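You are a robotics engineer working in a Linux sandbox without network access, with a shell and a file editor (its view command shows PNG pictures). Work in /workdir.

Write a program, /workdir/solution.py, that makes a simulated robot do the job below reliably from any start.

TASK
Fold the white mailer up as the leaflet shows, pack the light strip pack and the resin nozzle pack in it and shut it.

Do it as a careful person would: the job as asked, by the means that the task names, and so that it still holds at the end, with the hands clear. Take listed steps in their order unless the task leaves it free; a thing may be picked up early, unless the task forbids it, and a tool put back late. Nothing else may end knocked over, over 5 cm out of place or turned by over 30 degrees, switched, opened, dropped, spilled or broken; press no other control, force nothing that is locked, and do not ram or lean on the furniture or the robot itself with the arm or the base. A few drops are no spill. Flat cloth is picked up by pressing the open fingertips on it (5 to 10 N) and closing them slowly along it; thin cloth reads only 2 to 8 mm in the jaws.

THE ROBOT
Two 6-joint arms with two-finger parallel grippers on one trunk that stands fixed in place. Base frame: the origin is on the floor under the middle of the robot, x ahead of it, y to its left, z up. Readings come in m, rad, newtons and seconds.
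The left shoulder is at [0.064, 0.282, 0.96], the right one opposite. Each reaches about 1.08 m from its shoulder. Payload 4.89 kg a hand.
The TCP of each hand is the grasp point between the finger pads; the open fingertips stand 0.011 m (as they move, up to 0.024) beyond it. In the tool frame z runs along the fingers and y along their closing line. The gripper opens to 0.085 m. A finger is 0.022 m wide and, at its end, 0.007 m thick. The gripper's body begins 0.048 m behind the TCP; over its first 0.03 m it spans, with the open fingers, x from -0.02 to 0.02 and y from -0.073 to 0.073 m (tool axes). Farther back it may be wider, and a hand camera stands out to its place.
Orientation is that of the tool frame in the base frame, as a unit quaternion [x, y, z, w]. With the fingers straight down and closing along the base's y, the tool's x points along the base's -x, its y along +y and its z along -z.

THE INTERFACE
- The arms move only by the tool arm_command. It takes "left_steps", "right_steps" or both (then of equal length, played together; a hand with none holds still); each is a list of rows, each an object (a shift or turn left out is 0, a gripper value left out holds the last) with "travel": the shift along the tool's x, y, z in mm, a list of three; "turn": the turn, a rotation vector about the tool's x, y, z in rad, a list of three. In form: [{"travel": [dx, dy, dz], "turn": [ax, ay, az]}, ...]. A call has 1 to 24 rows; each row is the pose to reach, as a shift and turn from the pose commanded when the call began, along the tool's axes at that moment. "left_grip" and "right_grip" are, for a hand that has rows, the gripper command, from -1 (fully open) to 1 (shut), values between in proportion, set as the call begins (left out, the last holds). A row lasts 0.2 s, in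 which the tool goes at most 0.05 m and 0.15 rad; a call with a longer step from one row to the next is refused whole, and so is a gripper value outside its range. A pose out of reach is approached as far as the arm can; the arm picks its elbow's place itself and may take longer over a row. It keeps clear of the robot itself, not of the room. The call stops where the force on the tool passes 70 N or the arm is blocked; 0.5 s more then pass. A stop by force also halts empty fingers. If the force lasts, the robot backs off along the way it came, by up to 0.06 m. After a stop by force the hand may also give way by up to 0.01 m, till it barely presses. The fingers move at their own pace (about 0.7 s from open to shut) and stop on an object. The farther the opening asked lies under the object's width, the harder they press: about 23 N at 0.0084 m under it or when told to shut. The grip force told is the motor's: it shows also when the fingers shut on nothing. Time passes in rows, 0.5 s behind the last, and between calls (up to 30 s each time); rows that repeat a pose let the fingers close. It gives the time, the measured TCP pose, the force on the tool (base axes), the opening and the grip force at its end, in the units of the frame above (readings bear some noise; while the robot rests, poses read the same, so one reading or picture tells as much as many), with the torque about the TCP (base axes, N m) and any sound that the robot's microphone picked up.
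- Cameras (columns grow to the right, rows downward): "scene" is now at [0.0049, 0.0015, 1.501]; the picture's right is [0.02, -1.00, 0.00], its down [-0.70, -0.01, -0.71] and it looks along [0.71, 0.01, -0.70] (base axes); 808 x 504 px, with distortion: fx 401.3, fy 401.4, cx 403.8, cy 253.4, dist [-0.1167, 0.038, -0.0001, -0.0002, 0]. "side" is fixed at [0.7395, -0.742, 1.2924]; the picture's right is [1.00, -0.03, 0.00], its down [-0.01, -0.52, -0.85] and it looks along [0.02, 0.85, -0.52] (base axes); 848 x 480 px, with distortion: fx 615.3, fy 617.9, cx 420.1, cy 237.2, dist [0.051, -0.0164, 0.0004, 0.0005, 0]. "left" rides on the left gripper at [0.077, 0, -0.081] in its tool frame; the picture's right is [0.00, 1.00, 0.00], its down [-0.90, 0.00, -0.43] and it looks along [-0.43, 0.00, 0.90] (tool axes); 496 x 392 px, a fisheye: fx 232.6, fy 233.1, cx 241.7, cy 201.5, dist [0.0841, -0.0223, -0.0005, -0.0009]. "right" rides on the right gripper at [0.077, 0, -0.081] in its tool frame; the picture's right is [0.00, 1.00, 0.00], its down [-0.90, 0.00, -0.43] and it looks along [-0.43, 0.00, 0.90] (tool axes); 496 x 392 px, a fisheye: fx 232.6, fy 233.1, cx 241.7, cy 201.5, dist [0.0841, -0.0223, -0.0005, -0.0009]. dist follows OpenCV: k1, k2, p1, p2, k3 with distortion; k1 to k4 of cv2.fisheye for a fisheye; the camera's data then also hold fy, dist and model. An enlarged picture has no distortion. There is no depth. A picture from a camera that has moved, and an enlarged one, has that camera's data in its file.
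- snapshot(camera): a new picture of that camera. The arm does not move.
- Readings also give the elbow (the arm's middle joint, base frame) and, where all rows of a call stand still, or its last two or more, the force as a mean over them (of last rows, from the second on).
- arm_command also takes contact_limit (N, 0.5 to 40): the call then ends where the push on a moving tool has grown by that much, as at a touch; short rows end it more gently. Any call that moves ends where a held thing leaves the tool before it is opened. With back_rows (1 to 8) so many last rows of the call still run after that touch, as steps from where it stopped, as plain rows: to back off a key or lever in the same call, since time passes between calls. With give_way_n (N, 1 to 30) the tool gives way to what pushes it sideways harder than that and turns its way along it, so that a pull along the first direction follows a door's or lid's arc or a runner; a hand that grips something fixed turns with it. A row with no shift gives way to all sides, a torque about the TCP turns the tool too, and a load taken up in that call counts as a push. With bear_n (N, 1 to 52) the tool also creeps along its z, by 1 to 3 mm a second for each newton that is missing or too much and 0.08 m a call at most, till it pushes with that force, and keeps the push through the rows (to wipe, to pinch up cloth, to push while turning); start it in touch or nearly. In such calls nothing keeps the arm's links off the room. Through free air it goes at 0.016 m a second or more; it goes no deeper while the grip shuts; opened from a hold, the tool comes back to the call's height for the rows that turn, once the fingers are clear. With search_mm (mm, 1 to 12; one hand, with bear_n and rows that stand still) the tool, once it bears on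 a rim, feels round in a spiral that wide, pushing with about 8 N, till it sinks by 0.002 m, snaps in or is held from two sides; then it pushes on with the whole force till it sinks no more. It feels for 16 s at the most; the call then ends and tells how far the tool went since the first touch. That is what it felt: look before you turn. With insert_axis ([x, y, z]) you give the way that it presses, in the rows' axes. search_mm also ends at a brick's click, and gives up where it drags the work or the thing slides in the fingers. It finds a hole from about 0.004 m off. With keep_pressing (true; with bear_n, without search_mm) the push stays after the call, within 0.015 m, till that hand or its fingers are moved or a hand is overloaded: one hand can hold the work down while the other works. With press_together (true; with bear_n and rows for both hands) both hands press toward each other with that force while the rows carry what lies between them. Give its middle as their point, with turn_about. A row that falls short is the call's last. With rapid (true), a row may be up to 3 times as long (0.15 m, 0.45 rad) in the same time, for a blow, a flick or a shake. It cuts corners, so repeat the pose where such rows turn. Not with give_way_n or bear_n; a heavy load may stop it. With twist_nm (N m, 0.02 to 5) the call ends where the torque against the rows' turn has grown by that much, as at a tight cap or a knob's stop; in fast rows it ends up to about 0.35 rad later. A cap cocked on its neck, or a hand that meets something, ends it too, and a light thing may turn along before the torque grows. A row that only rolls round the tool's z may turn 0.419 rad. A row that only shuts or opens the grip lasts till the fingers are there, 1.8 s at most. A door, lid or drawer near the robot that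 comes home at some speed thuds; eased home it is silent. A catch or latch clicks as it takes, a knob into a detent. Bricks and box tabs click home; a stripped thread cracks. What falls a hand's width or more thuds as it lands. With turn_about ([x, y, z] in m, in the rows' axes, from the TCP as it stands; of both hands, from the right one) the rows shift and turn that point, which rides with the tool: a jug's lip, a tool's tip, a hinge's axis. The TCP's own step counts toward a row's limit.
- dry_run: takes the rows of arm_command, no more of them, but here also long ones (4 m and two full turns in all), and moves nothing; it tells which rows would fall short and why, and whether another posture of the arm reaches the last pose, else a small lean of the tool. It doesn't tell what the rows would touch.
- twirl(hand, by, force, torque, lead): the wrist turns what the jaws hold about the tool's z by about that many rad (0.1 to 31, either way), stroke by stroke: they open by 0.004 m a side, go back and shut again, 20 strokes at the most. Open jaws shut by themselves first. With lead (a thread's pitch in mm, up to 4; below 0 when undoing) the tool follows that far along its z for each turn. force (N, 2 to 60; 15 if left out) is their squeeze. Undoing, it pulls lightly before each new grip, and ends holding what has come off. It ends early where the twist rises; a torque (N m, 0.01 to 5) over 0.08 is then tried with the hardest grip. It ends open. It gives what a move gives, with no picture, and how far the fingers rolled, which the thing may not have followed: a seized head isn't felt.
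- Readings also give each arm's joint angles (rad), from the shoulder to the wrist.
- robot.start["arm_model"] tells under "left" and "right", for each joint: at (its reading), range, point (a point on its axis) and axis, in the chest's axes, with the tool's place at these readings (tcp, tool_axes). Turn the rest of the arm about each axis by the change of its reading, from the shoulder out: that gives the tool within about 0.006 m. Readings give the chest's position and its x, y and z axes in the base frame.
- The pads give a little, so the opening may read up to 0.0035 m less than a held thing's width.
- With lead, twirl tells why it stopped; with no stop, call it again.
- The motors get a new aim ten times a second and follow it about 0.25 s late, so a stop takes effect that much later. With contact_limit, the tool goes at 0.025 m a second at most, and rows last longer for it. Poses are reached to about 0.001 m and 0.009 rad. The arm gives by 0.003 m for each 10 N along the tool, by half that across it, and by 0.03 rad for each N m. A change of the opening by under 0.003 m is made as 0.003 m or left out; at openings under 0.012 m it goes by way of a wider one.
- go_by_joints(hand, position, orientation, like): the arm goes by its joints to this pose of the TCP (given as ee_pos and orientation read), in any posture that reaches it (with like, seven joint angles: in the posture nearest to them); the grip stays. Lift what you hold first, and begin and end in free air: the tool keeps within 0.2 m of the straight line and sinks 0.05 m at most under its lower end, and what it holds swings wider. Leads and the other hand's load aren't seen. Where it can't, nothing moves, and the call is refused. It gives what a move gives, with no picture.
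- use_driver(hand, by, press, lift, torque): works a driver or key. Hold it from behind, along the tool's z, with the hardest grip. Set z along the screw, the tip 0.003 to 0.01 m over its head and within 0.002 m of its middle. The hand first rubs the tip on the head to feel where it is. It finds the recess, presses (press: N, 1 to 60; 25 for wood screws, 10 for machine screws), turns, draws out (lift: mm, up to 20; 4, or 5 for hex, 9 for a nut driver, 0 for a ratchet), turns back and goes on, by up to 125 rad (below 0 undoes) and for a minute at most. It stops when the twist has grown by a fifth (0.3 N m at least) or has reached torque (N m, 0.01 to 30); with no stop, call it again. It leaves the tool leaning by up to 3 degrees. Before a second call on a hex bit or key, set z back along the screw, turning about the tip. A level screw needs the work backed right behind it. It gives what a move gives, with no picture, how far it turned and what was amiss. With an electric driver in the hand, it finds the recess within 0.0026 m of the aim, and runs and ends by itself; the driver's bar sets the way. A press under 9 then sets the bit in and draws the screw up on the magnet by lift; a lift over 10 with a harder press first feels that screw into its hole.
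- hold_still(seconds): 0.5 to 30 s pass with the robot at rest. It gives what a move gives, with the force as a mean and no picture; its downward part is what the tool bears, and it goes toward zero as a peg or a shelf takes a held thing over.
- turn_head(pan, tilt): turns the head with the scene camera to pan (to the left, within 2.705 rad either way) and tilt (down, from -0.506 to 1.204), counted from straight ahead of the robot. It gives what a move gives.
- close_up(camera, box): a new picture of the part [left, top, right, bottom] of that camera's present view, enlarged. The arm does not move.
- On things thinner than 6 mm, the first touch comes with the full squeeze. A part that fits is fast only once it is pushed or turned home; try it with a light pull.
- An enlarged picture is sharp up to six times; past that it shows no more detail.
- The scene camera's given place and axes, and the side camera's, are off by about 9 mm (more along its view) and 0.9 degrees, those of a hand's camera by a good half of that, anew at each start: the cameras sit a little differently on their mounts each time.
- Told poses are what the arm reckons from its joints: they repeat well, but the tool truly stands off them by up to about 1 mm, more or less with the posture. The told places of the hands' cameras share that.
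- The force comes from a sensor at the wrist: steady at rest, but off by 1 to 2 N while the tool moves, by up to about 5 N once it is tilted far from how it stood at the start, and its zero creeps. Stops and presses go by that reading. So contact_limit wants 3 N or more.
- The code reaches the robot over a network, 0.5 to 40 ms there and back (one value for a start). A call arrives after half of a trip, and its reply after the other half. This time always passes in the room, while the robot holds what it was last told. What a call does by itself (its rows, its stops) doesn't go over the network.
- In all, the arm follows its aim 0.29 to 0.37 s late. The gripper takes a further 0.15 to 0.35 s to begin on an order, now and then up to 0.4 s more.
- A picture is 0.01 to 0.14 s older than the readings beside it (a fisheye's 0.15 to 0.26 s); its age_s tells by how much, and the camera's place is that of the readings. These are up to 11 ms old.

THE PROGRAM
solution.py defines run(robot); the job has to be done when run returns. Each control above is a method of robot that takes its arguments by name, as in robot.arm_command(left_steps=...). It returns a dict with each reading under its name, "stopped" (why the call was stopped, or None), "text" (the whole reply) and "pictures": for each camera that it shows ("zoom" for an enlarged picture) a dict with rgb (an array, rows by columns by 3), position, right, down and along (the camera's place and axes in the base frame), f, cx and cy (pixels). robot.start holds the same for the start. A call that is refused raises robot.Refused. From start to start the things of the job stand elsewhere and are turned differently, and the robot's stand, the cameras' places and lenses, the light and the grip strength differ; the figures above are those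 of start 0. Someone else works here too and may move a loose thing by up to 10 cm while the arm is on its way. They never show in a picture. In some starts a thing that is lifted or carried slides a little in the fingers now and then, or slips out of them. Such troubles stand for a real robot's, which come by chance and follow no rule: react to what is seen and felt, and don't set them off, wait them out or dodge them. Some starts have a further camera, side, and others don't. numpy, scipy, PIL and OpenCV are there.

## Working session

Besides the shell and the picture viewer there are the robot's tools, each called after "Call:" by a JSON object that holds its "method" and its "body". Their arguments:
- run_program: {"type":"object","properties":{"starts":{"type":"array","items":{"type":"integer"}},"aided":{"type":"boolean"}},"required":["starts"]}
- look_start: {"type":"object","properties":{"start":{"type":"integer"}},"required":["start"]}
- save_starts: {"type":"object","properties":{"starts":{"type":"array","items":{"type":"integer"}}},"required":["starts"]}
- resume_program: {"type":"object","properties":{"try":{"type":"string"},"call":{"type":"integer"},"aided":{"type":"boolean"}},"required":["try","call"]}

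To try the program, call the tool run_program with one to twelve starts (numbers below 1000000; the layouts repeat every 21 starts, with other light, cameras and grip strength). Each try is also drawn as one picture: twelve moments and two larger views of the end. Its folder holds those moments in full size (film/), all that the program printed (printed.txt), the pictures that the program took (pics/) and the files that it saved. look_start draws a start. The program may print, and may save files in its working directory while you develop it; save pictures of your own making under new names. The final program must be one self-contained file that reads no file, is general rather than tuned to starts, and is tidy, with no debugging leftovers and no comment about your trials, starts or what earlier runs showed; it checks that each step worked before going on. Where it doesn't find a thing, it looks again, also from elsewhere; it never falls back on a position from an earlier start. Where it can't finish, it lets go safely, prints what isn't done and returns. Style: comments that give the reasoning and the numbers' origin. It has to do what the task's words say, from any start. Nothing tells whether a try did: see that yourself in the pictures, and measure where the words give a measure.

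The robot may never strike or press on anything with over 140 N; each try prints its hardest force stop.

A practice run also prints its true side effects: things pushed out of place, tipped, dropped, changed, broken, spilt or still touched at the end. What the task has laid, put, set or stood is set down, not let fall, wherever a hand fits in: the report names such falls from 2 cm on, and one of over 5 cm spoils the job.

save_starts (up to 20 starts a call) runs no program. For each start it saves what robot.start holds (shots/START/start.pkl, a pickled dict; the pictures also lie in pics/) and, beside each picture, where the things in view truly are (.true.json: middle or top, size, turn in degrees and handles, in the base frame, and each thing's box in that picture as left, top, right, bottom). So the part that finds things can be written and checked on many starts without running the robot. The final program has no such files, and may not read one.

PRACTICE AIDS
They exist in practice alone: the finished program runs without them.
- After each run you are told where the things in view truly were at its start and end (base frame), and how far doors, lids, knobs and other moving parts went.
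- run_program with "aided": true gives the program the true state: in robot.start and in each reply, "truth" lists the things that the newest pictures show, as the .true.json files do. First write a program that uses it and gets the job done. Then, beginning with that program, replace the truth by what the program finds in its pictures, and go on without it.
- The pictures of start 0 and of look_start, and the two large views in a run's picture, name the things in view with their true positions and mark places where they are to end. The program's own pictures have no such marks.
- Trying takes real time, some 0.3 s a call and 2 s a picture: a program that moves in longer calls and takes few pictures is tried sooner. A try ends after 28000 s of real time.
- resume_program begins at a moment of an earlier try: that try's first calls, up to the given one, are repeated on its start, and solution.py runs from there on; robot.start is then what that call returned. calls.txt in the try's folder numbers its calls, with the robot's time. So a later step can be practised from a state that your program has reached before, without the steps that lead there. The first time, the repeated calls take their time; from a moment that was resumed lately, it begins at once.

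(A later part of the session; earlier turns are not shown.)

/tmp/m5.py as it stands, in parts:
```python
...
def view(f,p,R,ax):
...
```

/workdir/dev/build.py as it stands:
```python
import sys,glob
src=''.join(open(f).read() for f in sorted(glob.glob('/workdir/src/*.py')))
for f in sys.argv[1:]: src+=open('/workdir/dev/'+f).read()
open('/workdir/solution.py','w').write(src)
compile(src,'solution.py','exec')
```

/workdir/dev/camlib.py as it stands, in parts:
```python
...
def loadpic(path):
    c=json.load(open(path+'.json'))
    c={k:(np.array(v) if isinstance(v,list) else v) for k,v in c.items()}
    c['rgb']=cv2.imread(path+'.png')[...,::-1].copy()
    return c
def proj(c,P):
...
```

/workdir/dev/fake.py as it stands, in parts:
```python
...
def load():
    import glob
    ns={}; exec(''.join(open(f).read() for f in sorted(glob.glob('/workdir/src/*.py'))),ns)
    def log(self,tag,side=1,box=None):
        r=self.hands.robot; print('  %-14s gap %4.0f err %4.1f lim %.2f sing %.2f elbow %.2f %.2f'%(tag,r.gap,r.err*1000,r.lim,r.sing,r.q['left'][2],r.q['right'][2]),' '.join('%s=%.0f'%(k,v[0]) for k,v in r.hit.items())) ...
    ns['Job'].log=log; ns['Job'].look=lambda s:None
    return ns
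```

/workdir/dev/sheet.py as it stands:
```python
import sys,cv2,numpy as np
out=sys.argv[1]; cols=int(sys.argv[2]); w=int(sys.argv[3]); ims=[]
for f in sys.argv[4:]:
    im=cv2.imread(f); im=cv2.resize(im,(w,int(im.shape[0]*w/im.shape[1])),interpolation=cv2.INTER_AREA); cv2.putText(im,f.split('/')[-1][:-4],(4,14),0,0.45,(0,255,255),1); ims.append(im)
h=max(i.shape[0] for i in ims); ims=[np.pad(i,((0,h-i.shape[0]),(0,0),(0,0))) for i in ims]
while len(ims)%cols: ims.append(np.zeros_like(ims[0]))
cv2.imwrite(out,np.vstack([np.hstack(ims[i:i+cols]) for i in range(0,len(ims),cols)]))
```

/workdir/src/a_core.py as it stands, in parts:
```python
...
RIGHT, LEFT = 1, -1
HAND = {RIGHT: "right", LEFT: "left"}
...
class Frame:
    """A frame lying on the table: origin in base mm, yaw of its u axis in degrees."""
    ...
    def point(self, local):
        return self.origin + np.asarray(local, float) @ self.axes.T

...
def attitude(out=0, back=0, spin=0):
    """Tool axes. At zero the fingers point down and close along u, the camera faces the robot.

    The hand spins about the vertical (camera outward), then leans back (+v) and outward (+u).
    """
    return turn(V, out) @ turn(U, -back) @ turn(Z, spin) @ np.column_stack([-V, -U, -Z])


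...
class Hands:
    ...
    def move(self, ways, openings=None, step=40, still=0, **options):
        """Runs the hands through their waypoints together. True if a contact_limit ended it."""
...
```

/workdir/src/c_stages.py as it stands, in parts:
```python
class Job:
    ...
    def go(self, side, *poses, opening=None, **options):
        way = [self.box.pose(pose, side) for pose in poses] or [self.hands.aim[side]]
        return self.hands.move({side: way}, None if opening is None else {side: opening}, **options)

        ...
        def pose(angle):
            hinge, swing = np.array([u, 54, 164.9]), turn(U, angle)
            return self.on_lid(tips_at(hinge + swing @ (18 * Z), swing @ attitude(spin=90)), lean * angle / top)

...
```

Call:
{"method": "resume_program", "body": {"try": "035_start18", "call": 382, "aided": true}}

```text
start 18: the program ran to its end; ended at 734 s after 40 calls; force stops 0; side effects: none; picture: runs/036_start18/film.png
truly, at the start (base frame, m): white mailer middle [0.736, -0.046, 0.731], turned -88.0 degrees; light strip pack middle [0.85, -0.219, 0.738], turned 156.0 degrees; white mailer inside top [0.74, -0.046, 0.733], turned -88.0 degrees; resin nozzle pack middle [0.882, -0.322, 0.738], turned 66.0 degrees; white mailer left front ear middle [0.649, 0.059, 0.731], turned to -0.0 degrees (shut 90.0, open 0.0); white mailer left wall top middle [0.73, 0.105, 0.731], turned to 0.0 degrees (shut 90.0, open 0.0); white mailer left inner wall middle [0.728, 0.137, 0.731], turned to 0.0 degrees (shut 90.0, open 0.0); white mailer left outer wall middle [0.731, 0.072, 0.731], turned to -0.0 degrees (shut 90.0, open 0.0); white mailer front wall middle [0.652, -0.049, 0.731], turned to 0.0 degrees (shut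 90.0, open 0.0); white mailer right inner wall middle [0.743, -0.229, 0.731], turned to 0.0 degrees (shut 90.0, open 0.0); white mailer right wall top middle [0.742, -0.197, 0.731], turned to 0.0 degrees (shut 90.0, open 0.0); white mailer left back ear middle [0.813, 0.066, 0.731], turned to 0.0 degrees (shut 90.0, open 0.0); white mailer right front ear middle [0.658, -0.158, 0.731], turned to -0.0 degrees (shut 90.0, open 0.0); white mailer right outer wall middle [0.74, -0.164, 0.731], turned to -0.0 degrees (shut 90.0, open 0.0); white mailer back wall middle [0.819, -0.043, 0.731], turned to -0.0 degrees (shut 90.0, open 0.0); white mailer right back ear middle [0.822, -0.151, 0.731], turned to 0.0 degrees (shut 90.0, open 0.0)
truly, at the end (base frame, m): white mailer middle [0.687, -0.005, 0.731], turned -90.0 degrees; light strip pack middle [0.69, -0.049, 0.741], turned -179.0 degrees; white mailer inside top [0.691, -0.005, 0.733], turned -90.0 degrees; resin nozzle pack middle [0.689, 0.016, 0.741], turned 0.0 degrees; white mailer right wall top middle [0.687, -0.09, 0.791], turned to 86.0 degrees (shut 90.0, open 0.0); white mailer right outer wall middle [0.687, -0.093, 0.761], turned to 89.5 degrees (shut 90.0, open 0.0); white mailer right front ear middle [0.656, -0.09, 0.76], turned to 89.5 degrees (shut 90.0, open 0.0); white mailer right lid wing middle [0.688, -0.082, 0.767], turned to 89.0 degrees (shut 90.0, open 0.0); white mailer right inner wall middle [0.687, -0.086, 0.762], turned to 93.3 degrees (shut 90.0, open 0.0); white mailer left wall top middle [0.687, 0.08, 0.791], turned to 89.2 degrees (shut 90.0, open 0.0); white mailer right back ear middle [0.717, -0.09, 0.759], turned to 89.5 degrees (shut 90.0, open 0.0); white mailer left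 outer wall middle [0.687, 0.084, 0.761], turned to 89.5 degrees (shut 90.0, open 0.0); white mailer left lid wing middle [0.688, 0.072, 0.767], turned to 89.0 degrees (shut 90.0, open 0.0); white mailer left inner wall middle [0.687, 0.076, 0.762], turned to 90.1 degrees (shut 90.0, open 0.0); white mailer left front ear middle [0.657, 0.08, 0.76], turned to 89.5 degrees (shut 90.0, open 0.0); white mailer lid middle [0.688, -0.005, 0.788], turned to 91.5 degrees (shut 90.0, open 0.0)
truly, parts that move: white mailer left front ear turns from 90 (shut) to 0 (open) degrees: -0 at the start, -0 to 89.6 on the way, 89.5 at the end; white mailer left wall top turns from 90 (shut) to 0 (open) degrees: 0 at the start, 0 to 89.2 on the way, 89.2 at the end; white mailer left inner wall turns from 90 (shut) to 0 (open) degrees: 0 at the start, 0 to 90.1 on the way, 90.1 at the end; white mailer left outer wall turns from 90 (shut) to 0 (open) degrees: -0 at the start, -0 to 90.1 on the way, 89.5 at the end; white mailer front wall turns from 90 (shut) to 0 (open) degrees: 0 at the start, 0 to 89.5 on the way, 89.4 at the end; white mailer right inner wall turns from 90 (shut) to 0 (open) degrees: 0 at the start, 0 to 93.3 on the way, 93.3 at the end; white mailer right wall top turns from 90 (shut) to 0 (open) degrees: 0 at the start, 0 to 86.1 on the way, 86 at the end; white mailer left back ear turns from 90 (shut) to 0 (open) degrees: 0 at the start, 0 to 0 on the way, 0 at the end
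rim held: t=648 [93 -2 58] F [ 1 -1 20] w72 box [0 0 1] 0 t0 Ltop=89 tuck=2 Lout=90 Lin=90 Lfe=90 Lwing=88 lid=-3 front=90 back=91 Rwing=88 Rtop=86 Rin=93
tuck bent: t=654 [-20  71 161] F [-1  4  8] w3 box [0 0 1] 0 t0 tuck=102 lid=-19 back=90 Rbe=90
tuck rests: t=672 [-20  28 212] F [ 1  0 -3] w24 box [0 0 1] 0 t0 tuck=49 lid=-11
tuck down: t=679 [  0  25 146] F [ 0 -2  6] w34 box [0 0 1] 0 t0 tuck=114 lid=12 back=91
lid 40: t=682 [  0 -13 117] F [ 0 -1  6] w35 box [0 0 1] 0 t0 tuck=108 lid=38
lid 56: t=685 [  0 -25  96] F [ 1 -1  2] w35 box [0 0 1] 0 t0 lid=55 Rfe=90
lid 68: t=687 [ -1 -32  79] F [1 0 0] w35 box [0 0 1] 0 t0 tuck=107 lid=67
pivot: t=691 [  0 -32  85] F [0 0 2] w34 box [0 0 1] 0 t0 tuck=104 lid=69
lid 86: t=693 [  0 -36  69] F [ 0 -1  3] w34 box [0 0 1] 0 t0 lid=84 tuck=95 Rwing=89
lid home: t=706 [  0 -36  60] F [0 1 3] w34 box [0 0 1] 0 t0 lid=92 tuck=88
lid free: t=708 [  0 -36  85] F [0 0 0] w34 box [0 0 1] 0 t0 
end: t=734 [200 -36 184] F [1 0 0] w34 box [1 0 1] 0 t0 Rout=90
```

```bash
cd /workdir
ls runs/036_start18/pics; python3 dev/sheet.py /tmp/s.png 4 1600 runs/036_start18/pics/*zoom.png
```

```text
445_zoom.json
445_zoom.png
446_scene.json
446_scene.png
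451_scene.json
451_scene.png
452_zoom.json
452_zoom.png
454_zoom.json
454_zoom.png
459_zoom.json
459_zoom.png
463_zoom.json
463_zoom.png
465_zoom.json
465_zoom.png
468_zoom.json
468_zoom.png
470_zoom.json
470_zoom.png
473_zoom.json
473_zoom.png
475_zoom.json
475_zoom.png
478_zoom.json
478_zoom.png
480_zoom.json
480_zoom.png
487_zoom.json
487_zoom.png
```

View /tmp/s.png

```text
read_image /tmp/s.png failed: ret.returncode=1, ret.stderr=b'convert: the picture is 6400x4012 pixels; each side may be at most 4096\n'
```

```bash
cd /workdir && python3 dev/sheet.py /tmp/s.png 4 400 runs/036_start18/pics/*zoom.png
```

```text
(no output)
```

View /tmp/s.png

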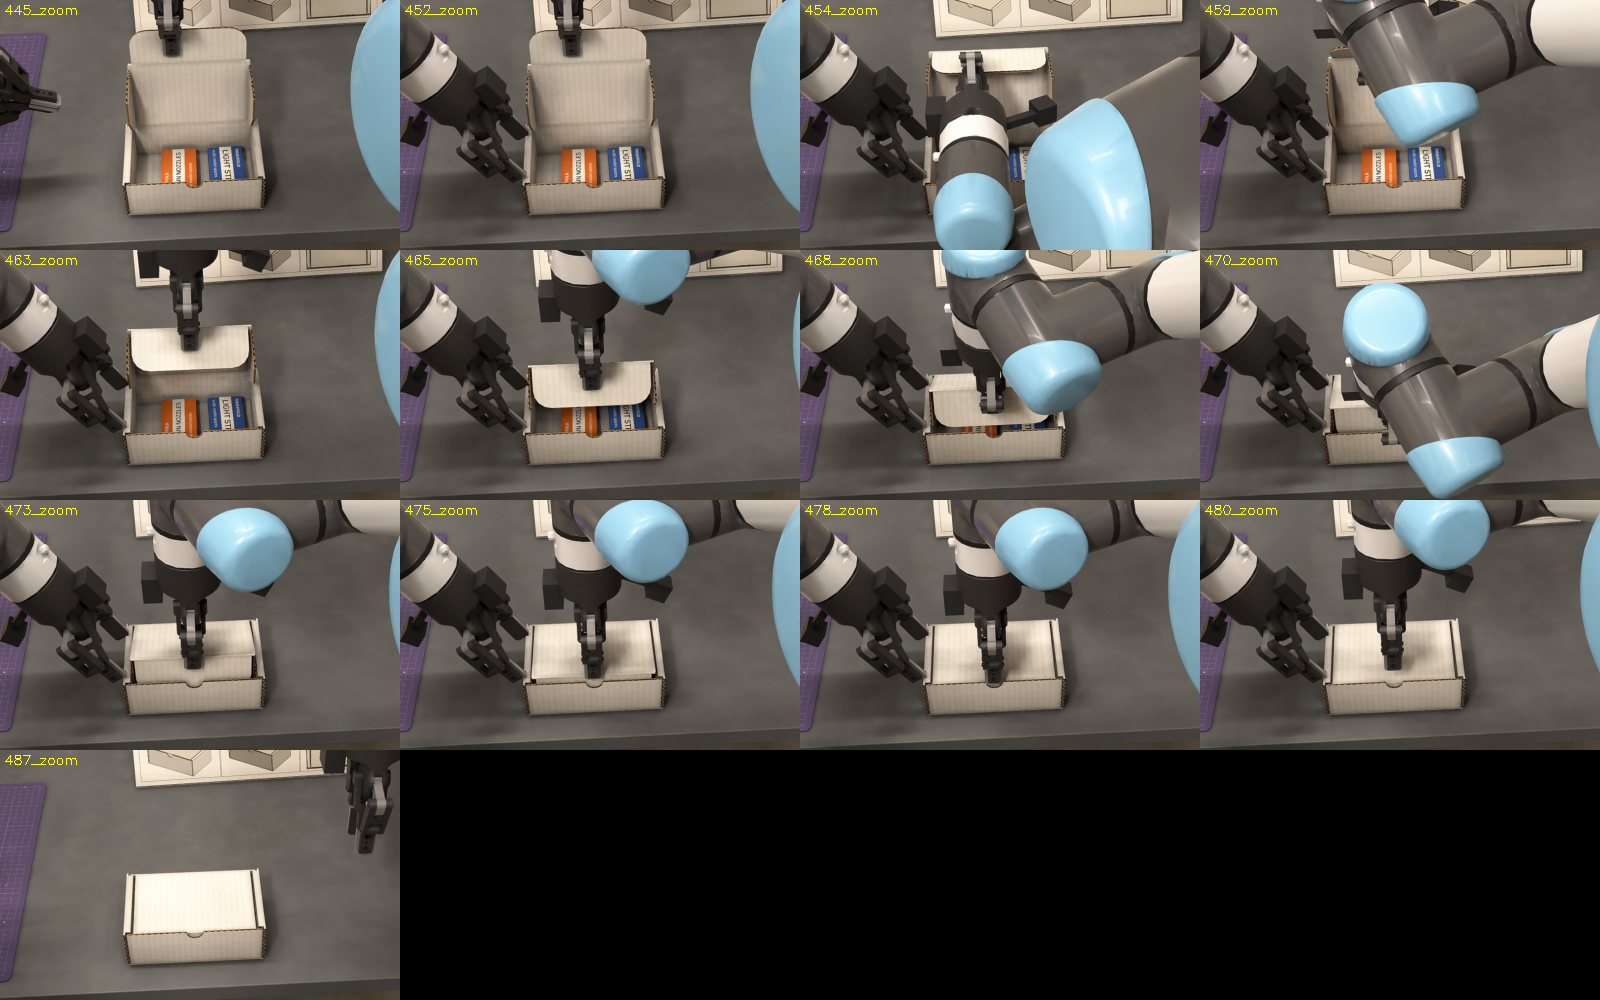

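```bash
cd /workdir && cat > dev/top.py <<'E'
import sys,json,cv2,numpy as np
sys.path.insert(0,'dev'); from camlib import *
tiles=[]
for s in range(20):
    c=loadpic(f'shots/{s}/pics/000_scene')
    X,Y=np.meshgrid(np.arange(1.25,0.45,-0.003),np.arange(0.6,-0.6,-0.003),indexing='ij')
    uv=proj(c,np.stack([X,Y,X*0+0.73],-1)).astype('f4')
    im=cv2.remap(c['rgb'],uv[...,0],uv[...,1],cv2.INTER_LINEAR)[...,::-1].copy()
    cv2.putText(im,str(s),(4,16),0,0.6,(0,255,255),2); tiles.append(im)
cv2.imwrite('/tmp/s.png',np.vstack([np.hstack(tiles[i:i+4]) for i in range(0,20,4)]))
for s in range(20):
    T=json.load(open(f'shots/{s}/pics/000_scene.true.json'))['things']
    print(s,[(t['name'][:5],[int(x*1000) for x in t['centre']],t['yaw']) for t in T if t['name'] in('white mailer','light strip pack','resin nozzle pack')])
E
python3 dev/top.py
```

```text
0 [('white', [756, 70, 731], -129.0), ('light', [754, -207, 738], -160.0), ('resin', [916, -220, 738], -143.0)]
1 [('white', [734, -133, 731], -78.0), ('light', [812, -469, 738], 142.0), ('resin', [942, -374, 738], -49.0)]
2 [('white', [776, -29, 731], -122.0), ('light', [639, -374, 738], -86.0), ('resin', [870, -323, 738], 178.0)]
3 [('white', [764, -78, 731], -68.0), ('light', [959, -217, 738], -127.0), ('resin', [935, -358, 738], 127.0)]
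4 [('white', [755, -38, 731], -114.0), ('light', [830, -290, 738], -50.0), ('resin', [960, -273, 738], 54.0)]
5 [('white', [755, 22, 731], -100.0), ('light', [656, -266, 738], 21.0), ('resin', [849, -305, 738], -70.0)]
6 [('white', [749, -57, 731], -85.0), ('light', [735, -316, 738], -42.0), ('resin', [893, -248, 738], -79.0)]
7 [('white', [800, -12, 731], 42.0), ('light', [811, -276, 738], 71.0), ('resin', [986, -298, 738], 64.0)]
8 [('white', [821, 107, 732], 67.0), ('light', [869, -229, 738], 62.0), ('resin', [707, -334, 738], -102.0)]
9 [('white', [765, 146, 733], -25.0), ('light', [693, -212, 738], -21.0), ('resin', [712, -92, 738], -15.0)]
10 [('white', [736, 91, 731], -92.0), ('light', [675, -221, 738], 55.0), ('resin', [890, -333, 738], 32.0)]
11 [('white', [860, 31, 731], 114.0), ('light', [780, -272, 738], 107.0), ('resin', [993, -312, 738], 27.0)]
12 [('white', [750, 25, 731], -122.0), ('light', [703, -235, 738], -23.0), ('resin', [916, -330, 738], 77.0)]
13 [('white', [785, -10, 731], 9.0), ('light', [705, -226, 738], 163.0), ('resin', [882, -208, 738], -29.0)]
14 [('white', [788, -57, 731], 22.0), ('light', [859, -238, 738], -141.0), ('resin', [980, -256, 738], 90.0)]
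15 [('white', [712, -62, 731], -89.0), ('light', [804, -348, 738], -162.0), ('resin', [934, -288, 738], 143.0)]
16 [('white', [758, 5, 731], -81.0), ('light', [686, -293, 738], 96.0), ('resin', [797, -300, 738], -63.0)]
17 [('white', [707, 73, 732], -97.0), ('light', [676, -297, 738], 178.0), ('resin', [865, -172, 738], 127.0)]
18 [('white', [736, -46, 731], -88.0), ('light', [850, -219, 738], 156.0), ('resin', [882, -322, 738], 66.0)]
19 [('white', [713, -119, 731], -95.0), ('light', [823, -401, 738], -132.0), ('resin', [955, -394, 738], -32.0)]
```

View /tmp/s.png

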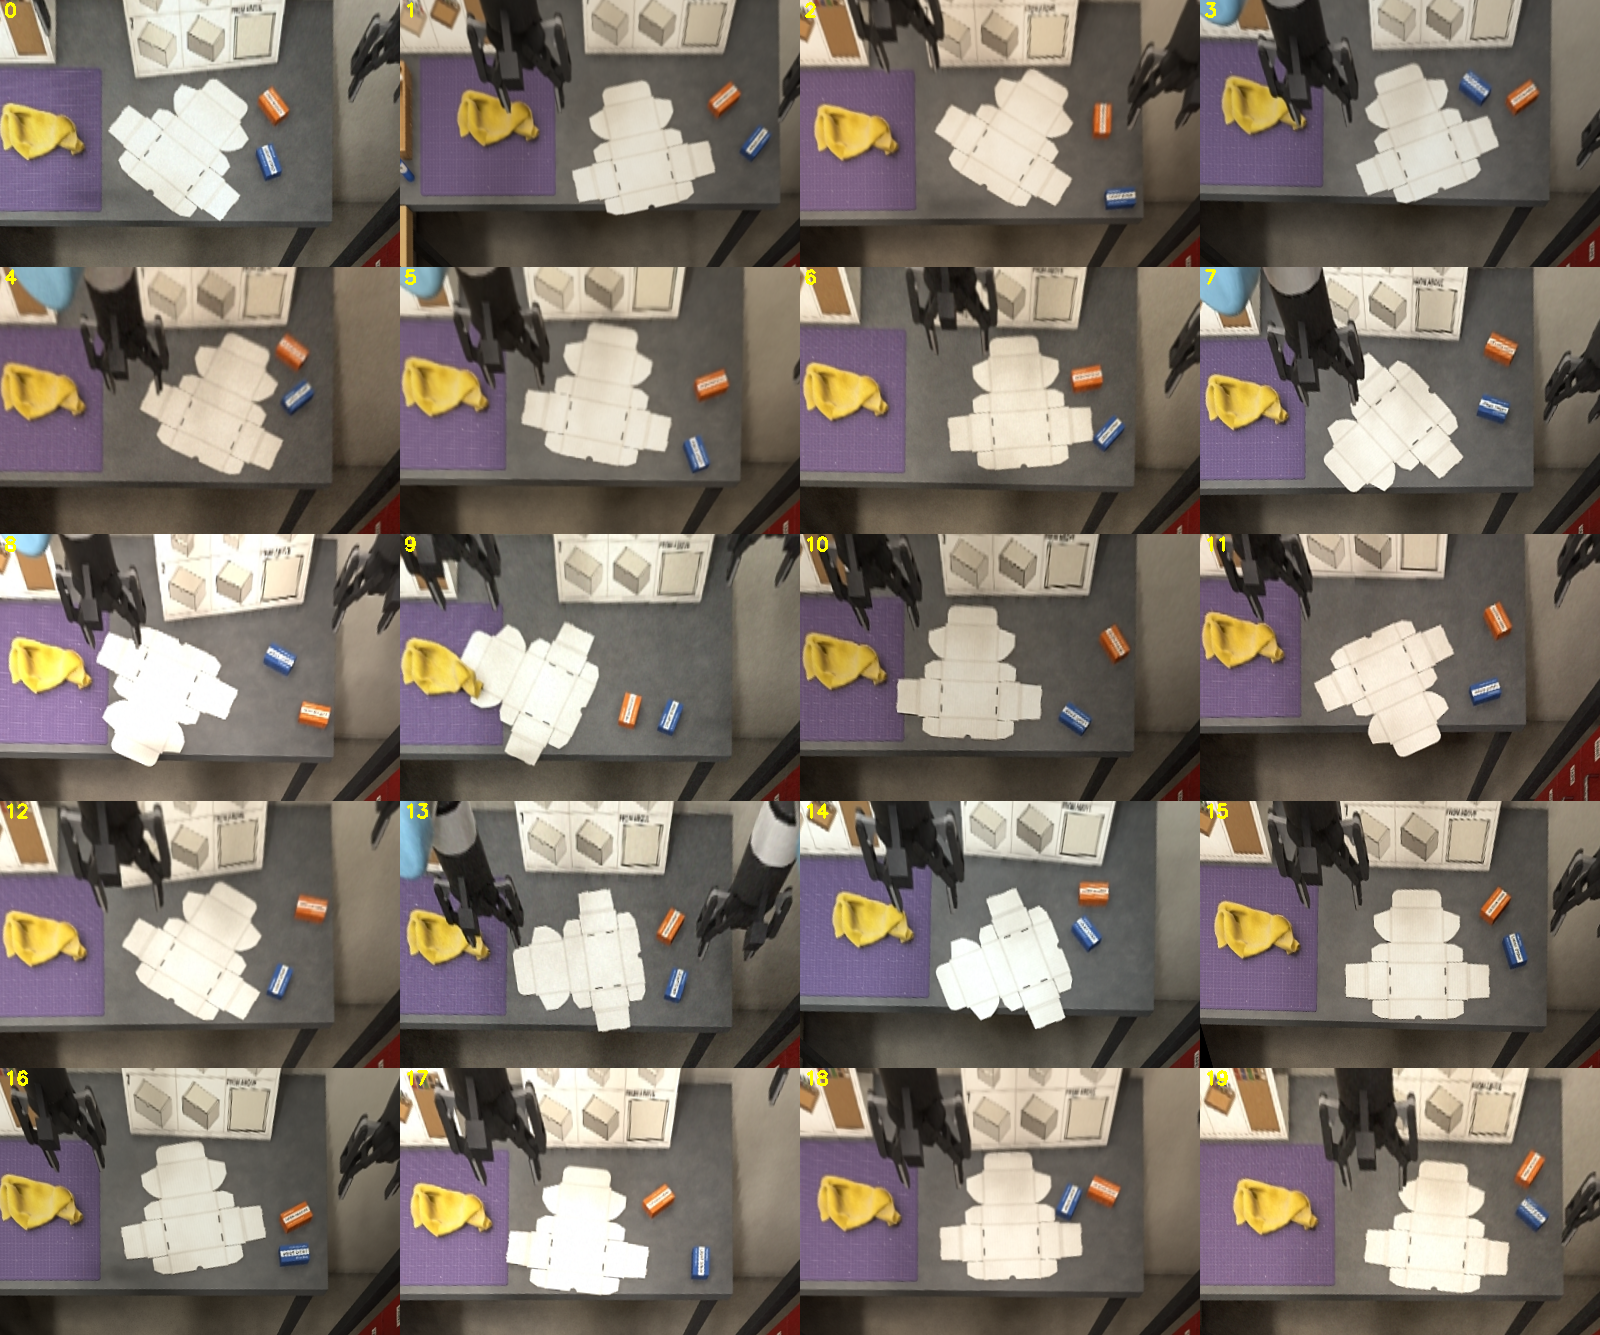

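```bash
cd /workdir && ls runs/021_start18/pics | head -60 | tr '\n' ' '; cat runs/021_start18/printed.txt | cut -c1-150; cat runs/021_start18/pics/$(ls runs/021_start18/pics | grep zoom.json | head -1); python3 dev/sheet.py /tmp/s.png 4 480 runs/021_start18/pics/*zoom.png
```

```text
075_scene.json 075_scene.png 076_scene.json 076_scene.png 085_scene.json 085_scene.png 086_zoom.json 086_zoom.png 087_scene.json 087_scene.png 095_zoom.json 095_zoom.png 097_zoom.json 097_zoom.png 101_zoom.json 101_zoom.png 103_scene.json 103_scene.png 108_zoom.json 108_zoom.png 111_zoom.json 111_zoom.png 115_zoom.json 115_zoom.png 118_zoom.json 118_zoom.png 124_zoom.json 124_zoom.png 126_zoom.json 126_zoom.png 130_zoom.json 130_zoom.png 133_zoom.json 133_zoom.png 142_scene.json 142_scene.png 147_zoom.json 147_zoom.png 150_zoom.json 150_zoom.png 153_zoom.json 153_zoom.png 157_zoom.json 157_zoom.png 162_zoom.json 162_zoom.png 165_zoom.json 165_zoom.png 168_zoom.json 168_zoom.png 171_zoom.json 171_zoom.png 176_zoom.json 176_zoom.png held: tip [182.2  12.9   2.8] e [-0.  1.  0.] F [ 0.5 -3.1 24.7] w52.4 box [0 0 2] 0 t0 Lfe=-6 Rfe=-6
back 130: tip [45.2 20.5 57.8] e [ 0.3 -1.1 -0.5] F [ 1.6 -1.6  4.6] w0.0 box [0 0 2] 0 t0 lid=3 back=129 Lfe=-6 Rfe=-6
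back over: tip [44.8  6.7 43.4] e [0.2 0.9 2.7] F [ 0.   4.  11.6] w0.0 box [ 0 -1  1] 0 t0 Rbe=-12 back=143 lid=10 Lbe=-12 Rfe=-6 front=85 Lfe=-6
back rests: tip [ 47.2 112.3 143.7] e [-0.7 -2.1  0.3] F [ 0.4 -1.7  3.4] w0.0 box [ 0 -1  2] 0 t0 Lbe=-8 lid=2 Lfe=-6 Rbe=-8 back=86 front=85
ear 40: tip [121.2  39.2  11.4] e [ 0.3 -0.4 -0.1] F [ 0.7 -0.2  2. ] w0.0 box [0 0 2] 0 t0 Rbe=39 Lbe=-8 Lfe=-6 Rfe=-6
ear 90: tip [93.4 17.2 10.2] e [ 0.8 -1.1 -0.3] F [ 2.1 -3.1  1.5] w0.0 box [0 0 2] 0 t0 Rbe=89 Rfe=-6 Lbe=-8 Lfe=-6 back=88
ear over: tip [64.1 18.7 11. ] e [ 0.4 -1.1 -0.2] F [ 1.9 -2.3  0.1] w0.0 box [0 1 2] 0 t0 Rbe=135 Rfe=-6 back=84 Lbe=-8 front=85 Lfe=-6
ear rests: tip [162.3  28.1  50.3] e [ 0.2 -1.  -0.1] F [ 0.9 -3.5  1.6] w0.0 box [0 1 2] 0 t0 Lbe=-8 Rbe=79 Lfe=-6 Rfe=-6
ear 40: tip [124.9 -39.   10. ] e [ 0.8 -0.8 -0. ] F [ 2.  -3.3 -0.2] w0.0 box [0 1 2] 0 t0 Rfe=38 Lbe=-8 Rbe=79 Lfe=-6 front=85
ear 90: tip [ 94.2 -13.3   9. ] e [ 0.5 -0.3 -0.6] F [ 2.1 -2.8  0.3] w0.0 box [0 1 2] 0 t0 Rfe=89 Rbe=79 Lbe=-8 Lfe=-6 front=86
ear over: tip [ 65.4 -19.9   8.4] e [ 0.7 -0.7 -0.6] F [ 1.7 -0.6  1.4] w0.0 box [0 1 2] 0 t0 Rfe=138 Rbe=79 front=81 Lbe=-8 Lfe=-6 back=82
ear rests: tip [164.4 -27.7  49.4] e [ 0.4 -1.  -0.5] F [ 0.6 -1.7  0.1] w0.0 box [0 1 2] 0 t0 Lbe=-8 Rfe=80 Lfe=-6 Rbe=79
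ear 40: tip [121.1  38.6  12.1] e [ 0.4 -1.   0.5] F [2.8 1.7 0.4] w0.0 box [0 0 2] 0 t0 Lbe=40 Rbe=79 Lfe=-6 Rfe=80
ear 90: tip [92.3 17.4  9.7] e [-0.2 -0.7 -0.9] F [2.3 0.3 1.2] w0.0 box [0 0 2] 0 t0 Lbe=91 Lfe=-6 Rbe=79 Rfe=80 back=88
ear over: tip [63.9 18.3 10.4] e [ 0.4 -1.3 -0.8] F [ 0.9 -0.1  0.8] w0.0 box [0 0 2] 0 t0 Lbe=135 Lfe=-6 back=84 Rbe=79 front=81 Rfe=80
ear rests: tip [161.9  28.1  49.6] e [-0.1 -0.8 -0.9] F [1.3 0.1 0.4] w0.0 box [0 0 2] 0 t0 Lbe=79 Rbe=79 Rfe=80 Lfe=-6
ear 40: tip [124.3 -39.   10. ] e [ 0.3 -0.7 -0. ] F [ 0.7 -1.5  0.3] w0.0 box [0 1 2] 0 t0 Lfe=37 Lbe=79 Rbe=79 Rfe=80 front=85
ear 90: tip [ 94.  -13.7   9.5] e [ 0.4 -0.7 -0.1] F [ 2.1 -0.4  0.2] w0.0 box [0 1 2] 0 t0 Lfe=91 Lbe=79 Rbe=79 Rfe=80 front=86
ear over: tip [ 65.4 -19.4   9.5] e [ 1.  -0.2  0.4] F [ 2.   0.8 -0.1] w0.0 box [0 1 2] 0 t0 Lfe=139 Lbe=79 front=82 Rbe=79 back=83 Rfe=80
ear rests: tip [164.  -27.2  49.5] e [ 0.2 -0.4 -0.4] F [0.2 0.1 0.6] w0.0 box [0 1 2] 0 t0 Lfe=81 Rbe=79 Rfe=80 Lbe=79
ears done: tip [212.4  11.  137.1] e [ 0.2  0.1 -0.5] F [-0.2 -1.3  0.1] w50.1 box [0 1 2] -1 t0 Lfe=81 Lbe=79 Rbe=79 front=82 Rfe=80
{"position": [0.0031, -0.0065, 1.4999], "right": [-0.0701, -0.9975, -0.0002], "down": [-0.7059, 0.0498, -0.7066], "along": [0.7049, -0.0494, -0.7076], "f": 1515.4, "cx": 438.7, "cy": 180.2, "age_s": 0.046}
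```

View /tmp/s.png

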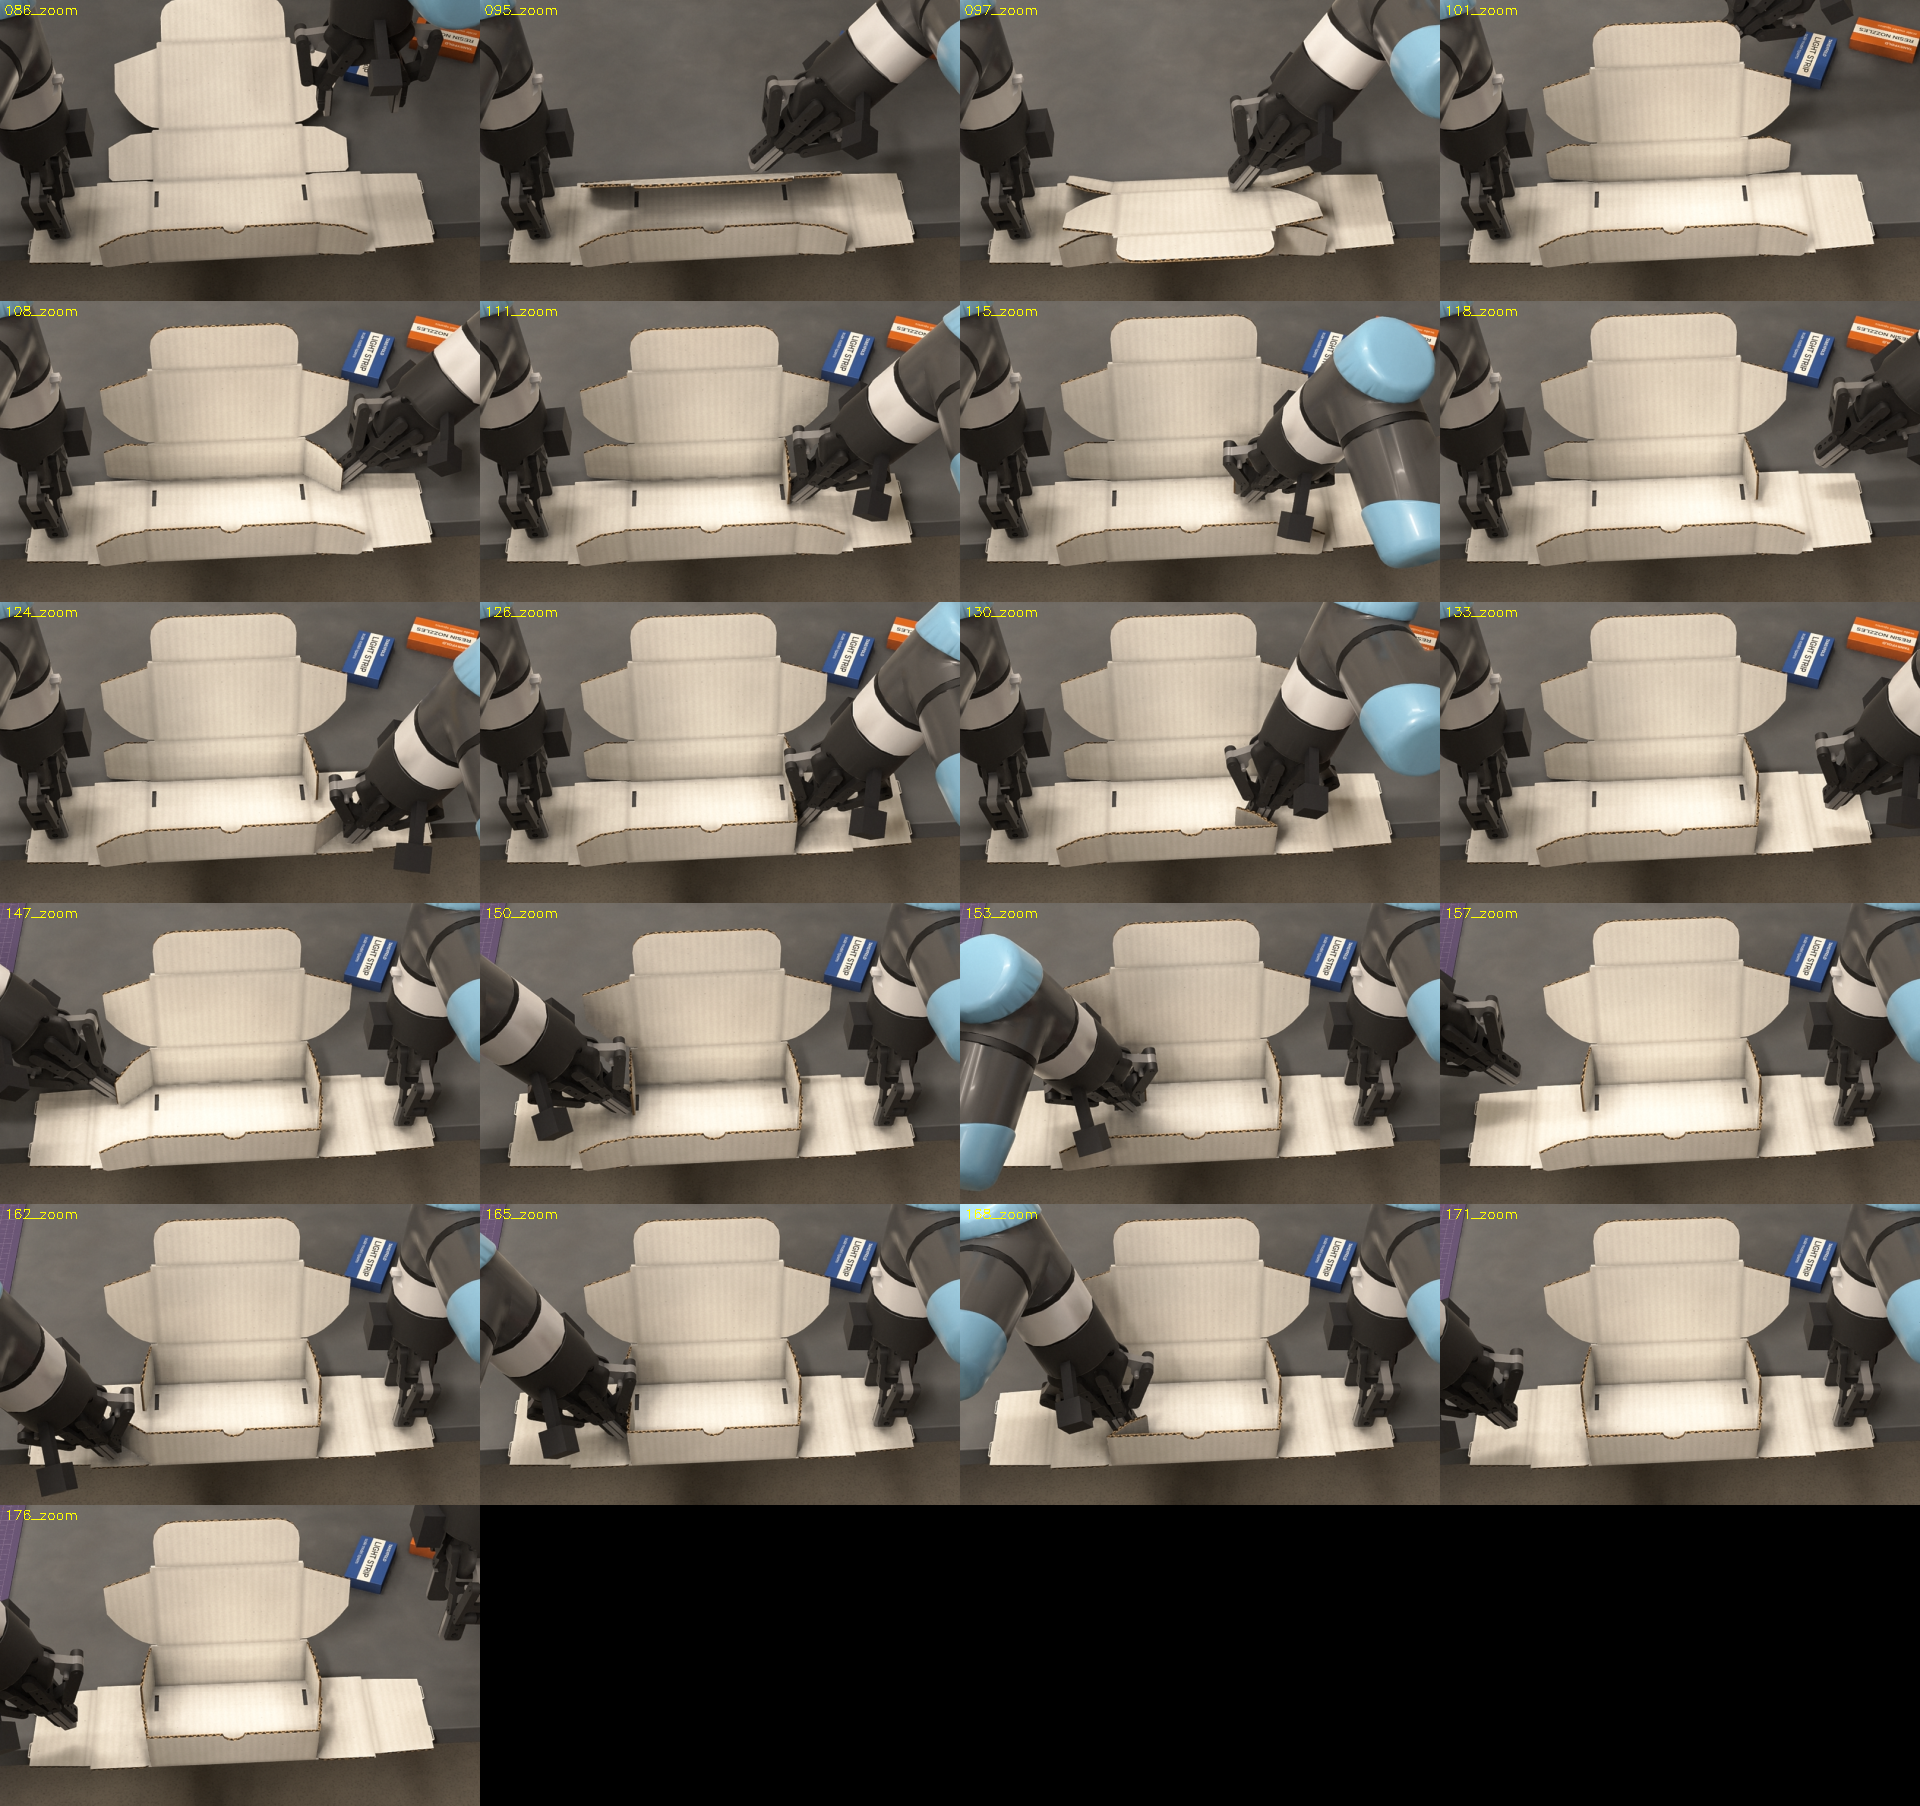

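```bash
cd /workdir && cat > dev/m8.py <<'E'

def run(robot):
    import pickle
    j=Job(robot); j.look(); H=j.hands; b=j.box; out={'truth':j.truth['truth'],'views':[]}
    W=Frame([0,0,730],-90); j.box=W
    park=(np.array([490.,540,260]),attitude())
    H.move({s:[W.pose(park,s)] for s in HAND},still=2)
    r=robot.snapshot(camera='scene'); out['scene']=r['pictures']['scene']; out['truth']=r['truth']
    j.box=b; out['zoom']=robot.close_up(camera='scene',box=[int(x) for x in np.array(j.view())+[-10,-5,10,15]])['pictures']['zoom']
    c=b.point([0,46,0]); side=LEFT if c[1]>0 else RIGHT
    j.box=Frame(c,-90)
    for u,v,spin in ((-40,-10,-75),(10,-90,0),(70,-40,75)):
        j.go(side,(np.array([u,v,170.]),attitude(spin=spin)),still=2)
        r=robot.snapshot(camera=HAND[side]); out['views'].append(r['pictures'][HAND[side]])
    out['truth2']=r['truth']
    pickle.dump(out,open('cal.pkl','wb'))
E
python3 dev/build.py aid.py m8.py
```

```text
(no output)
```

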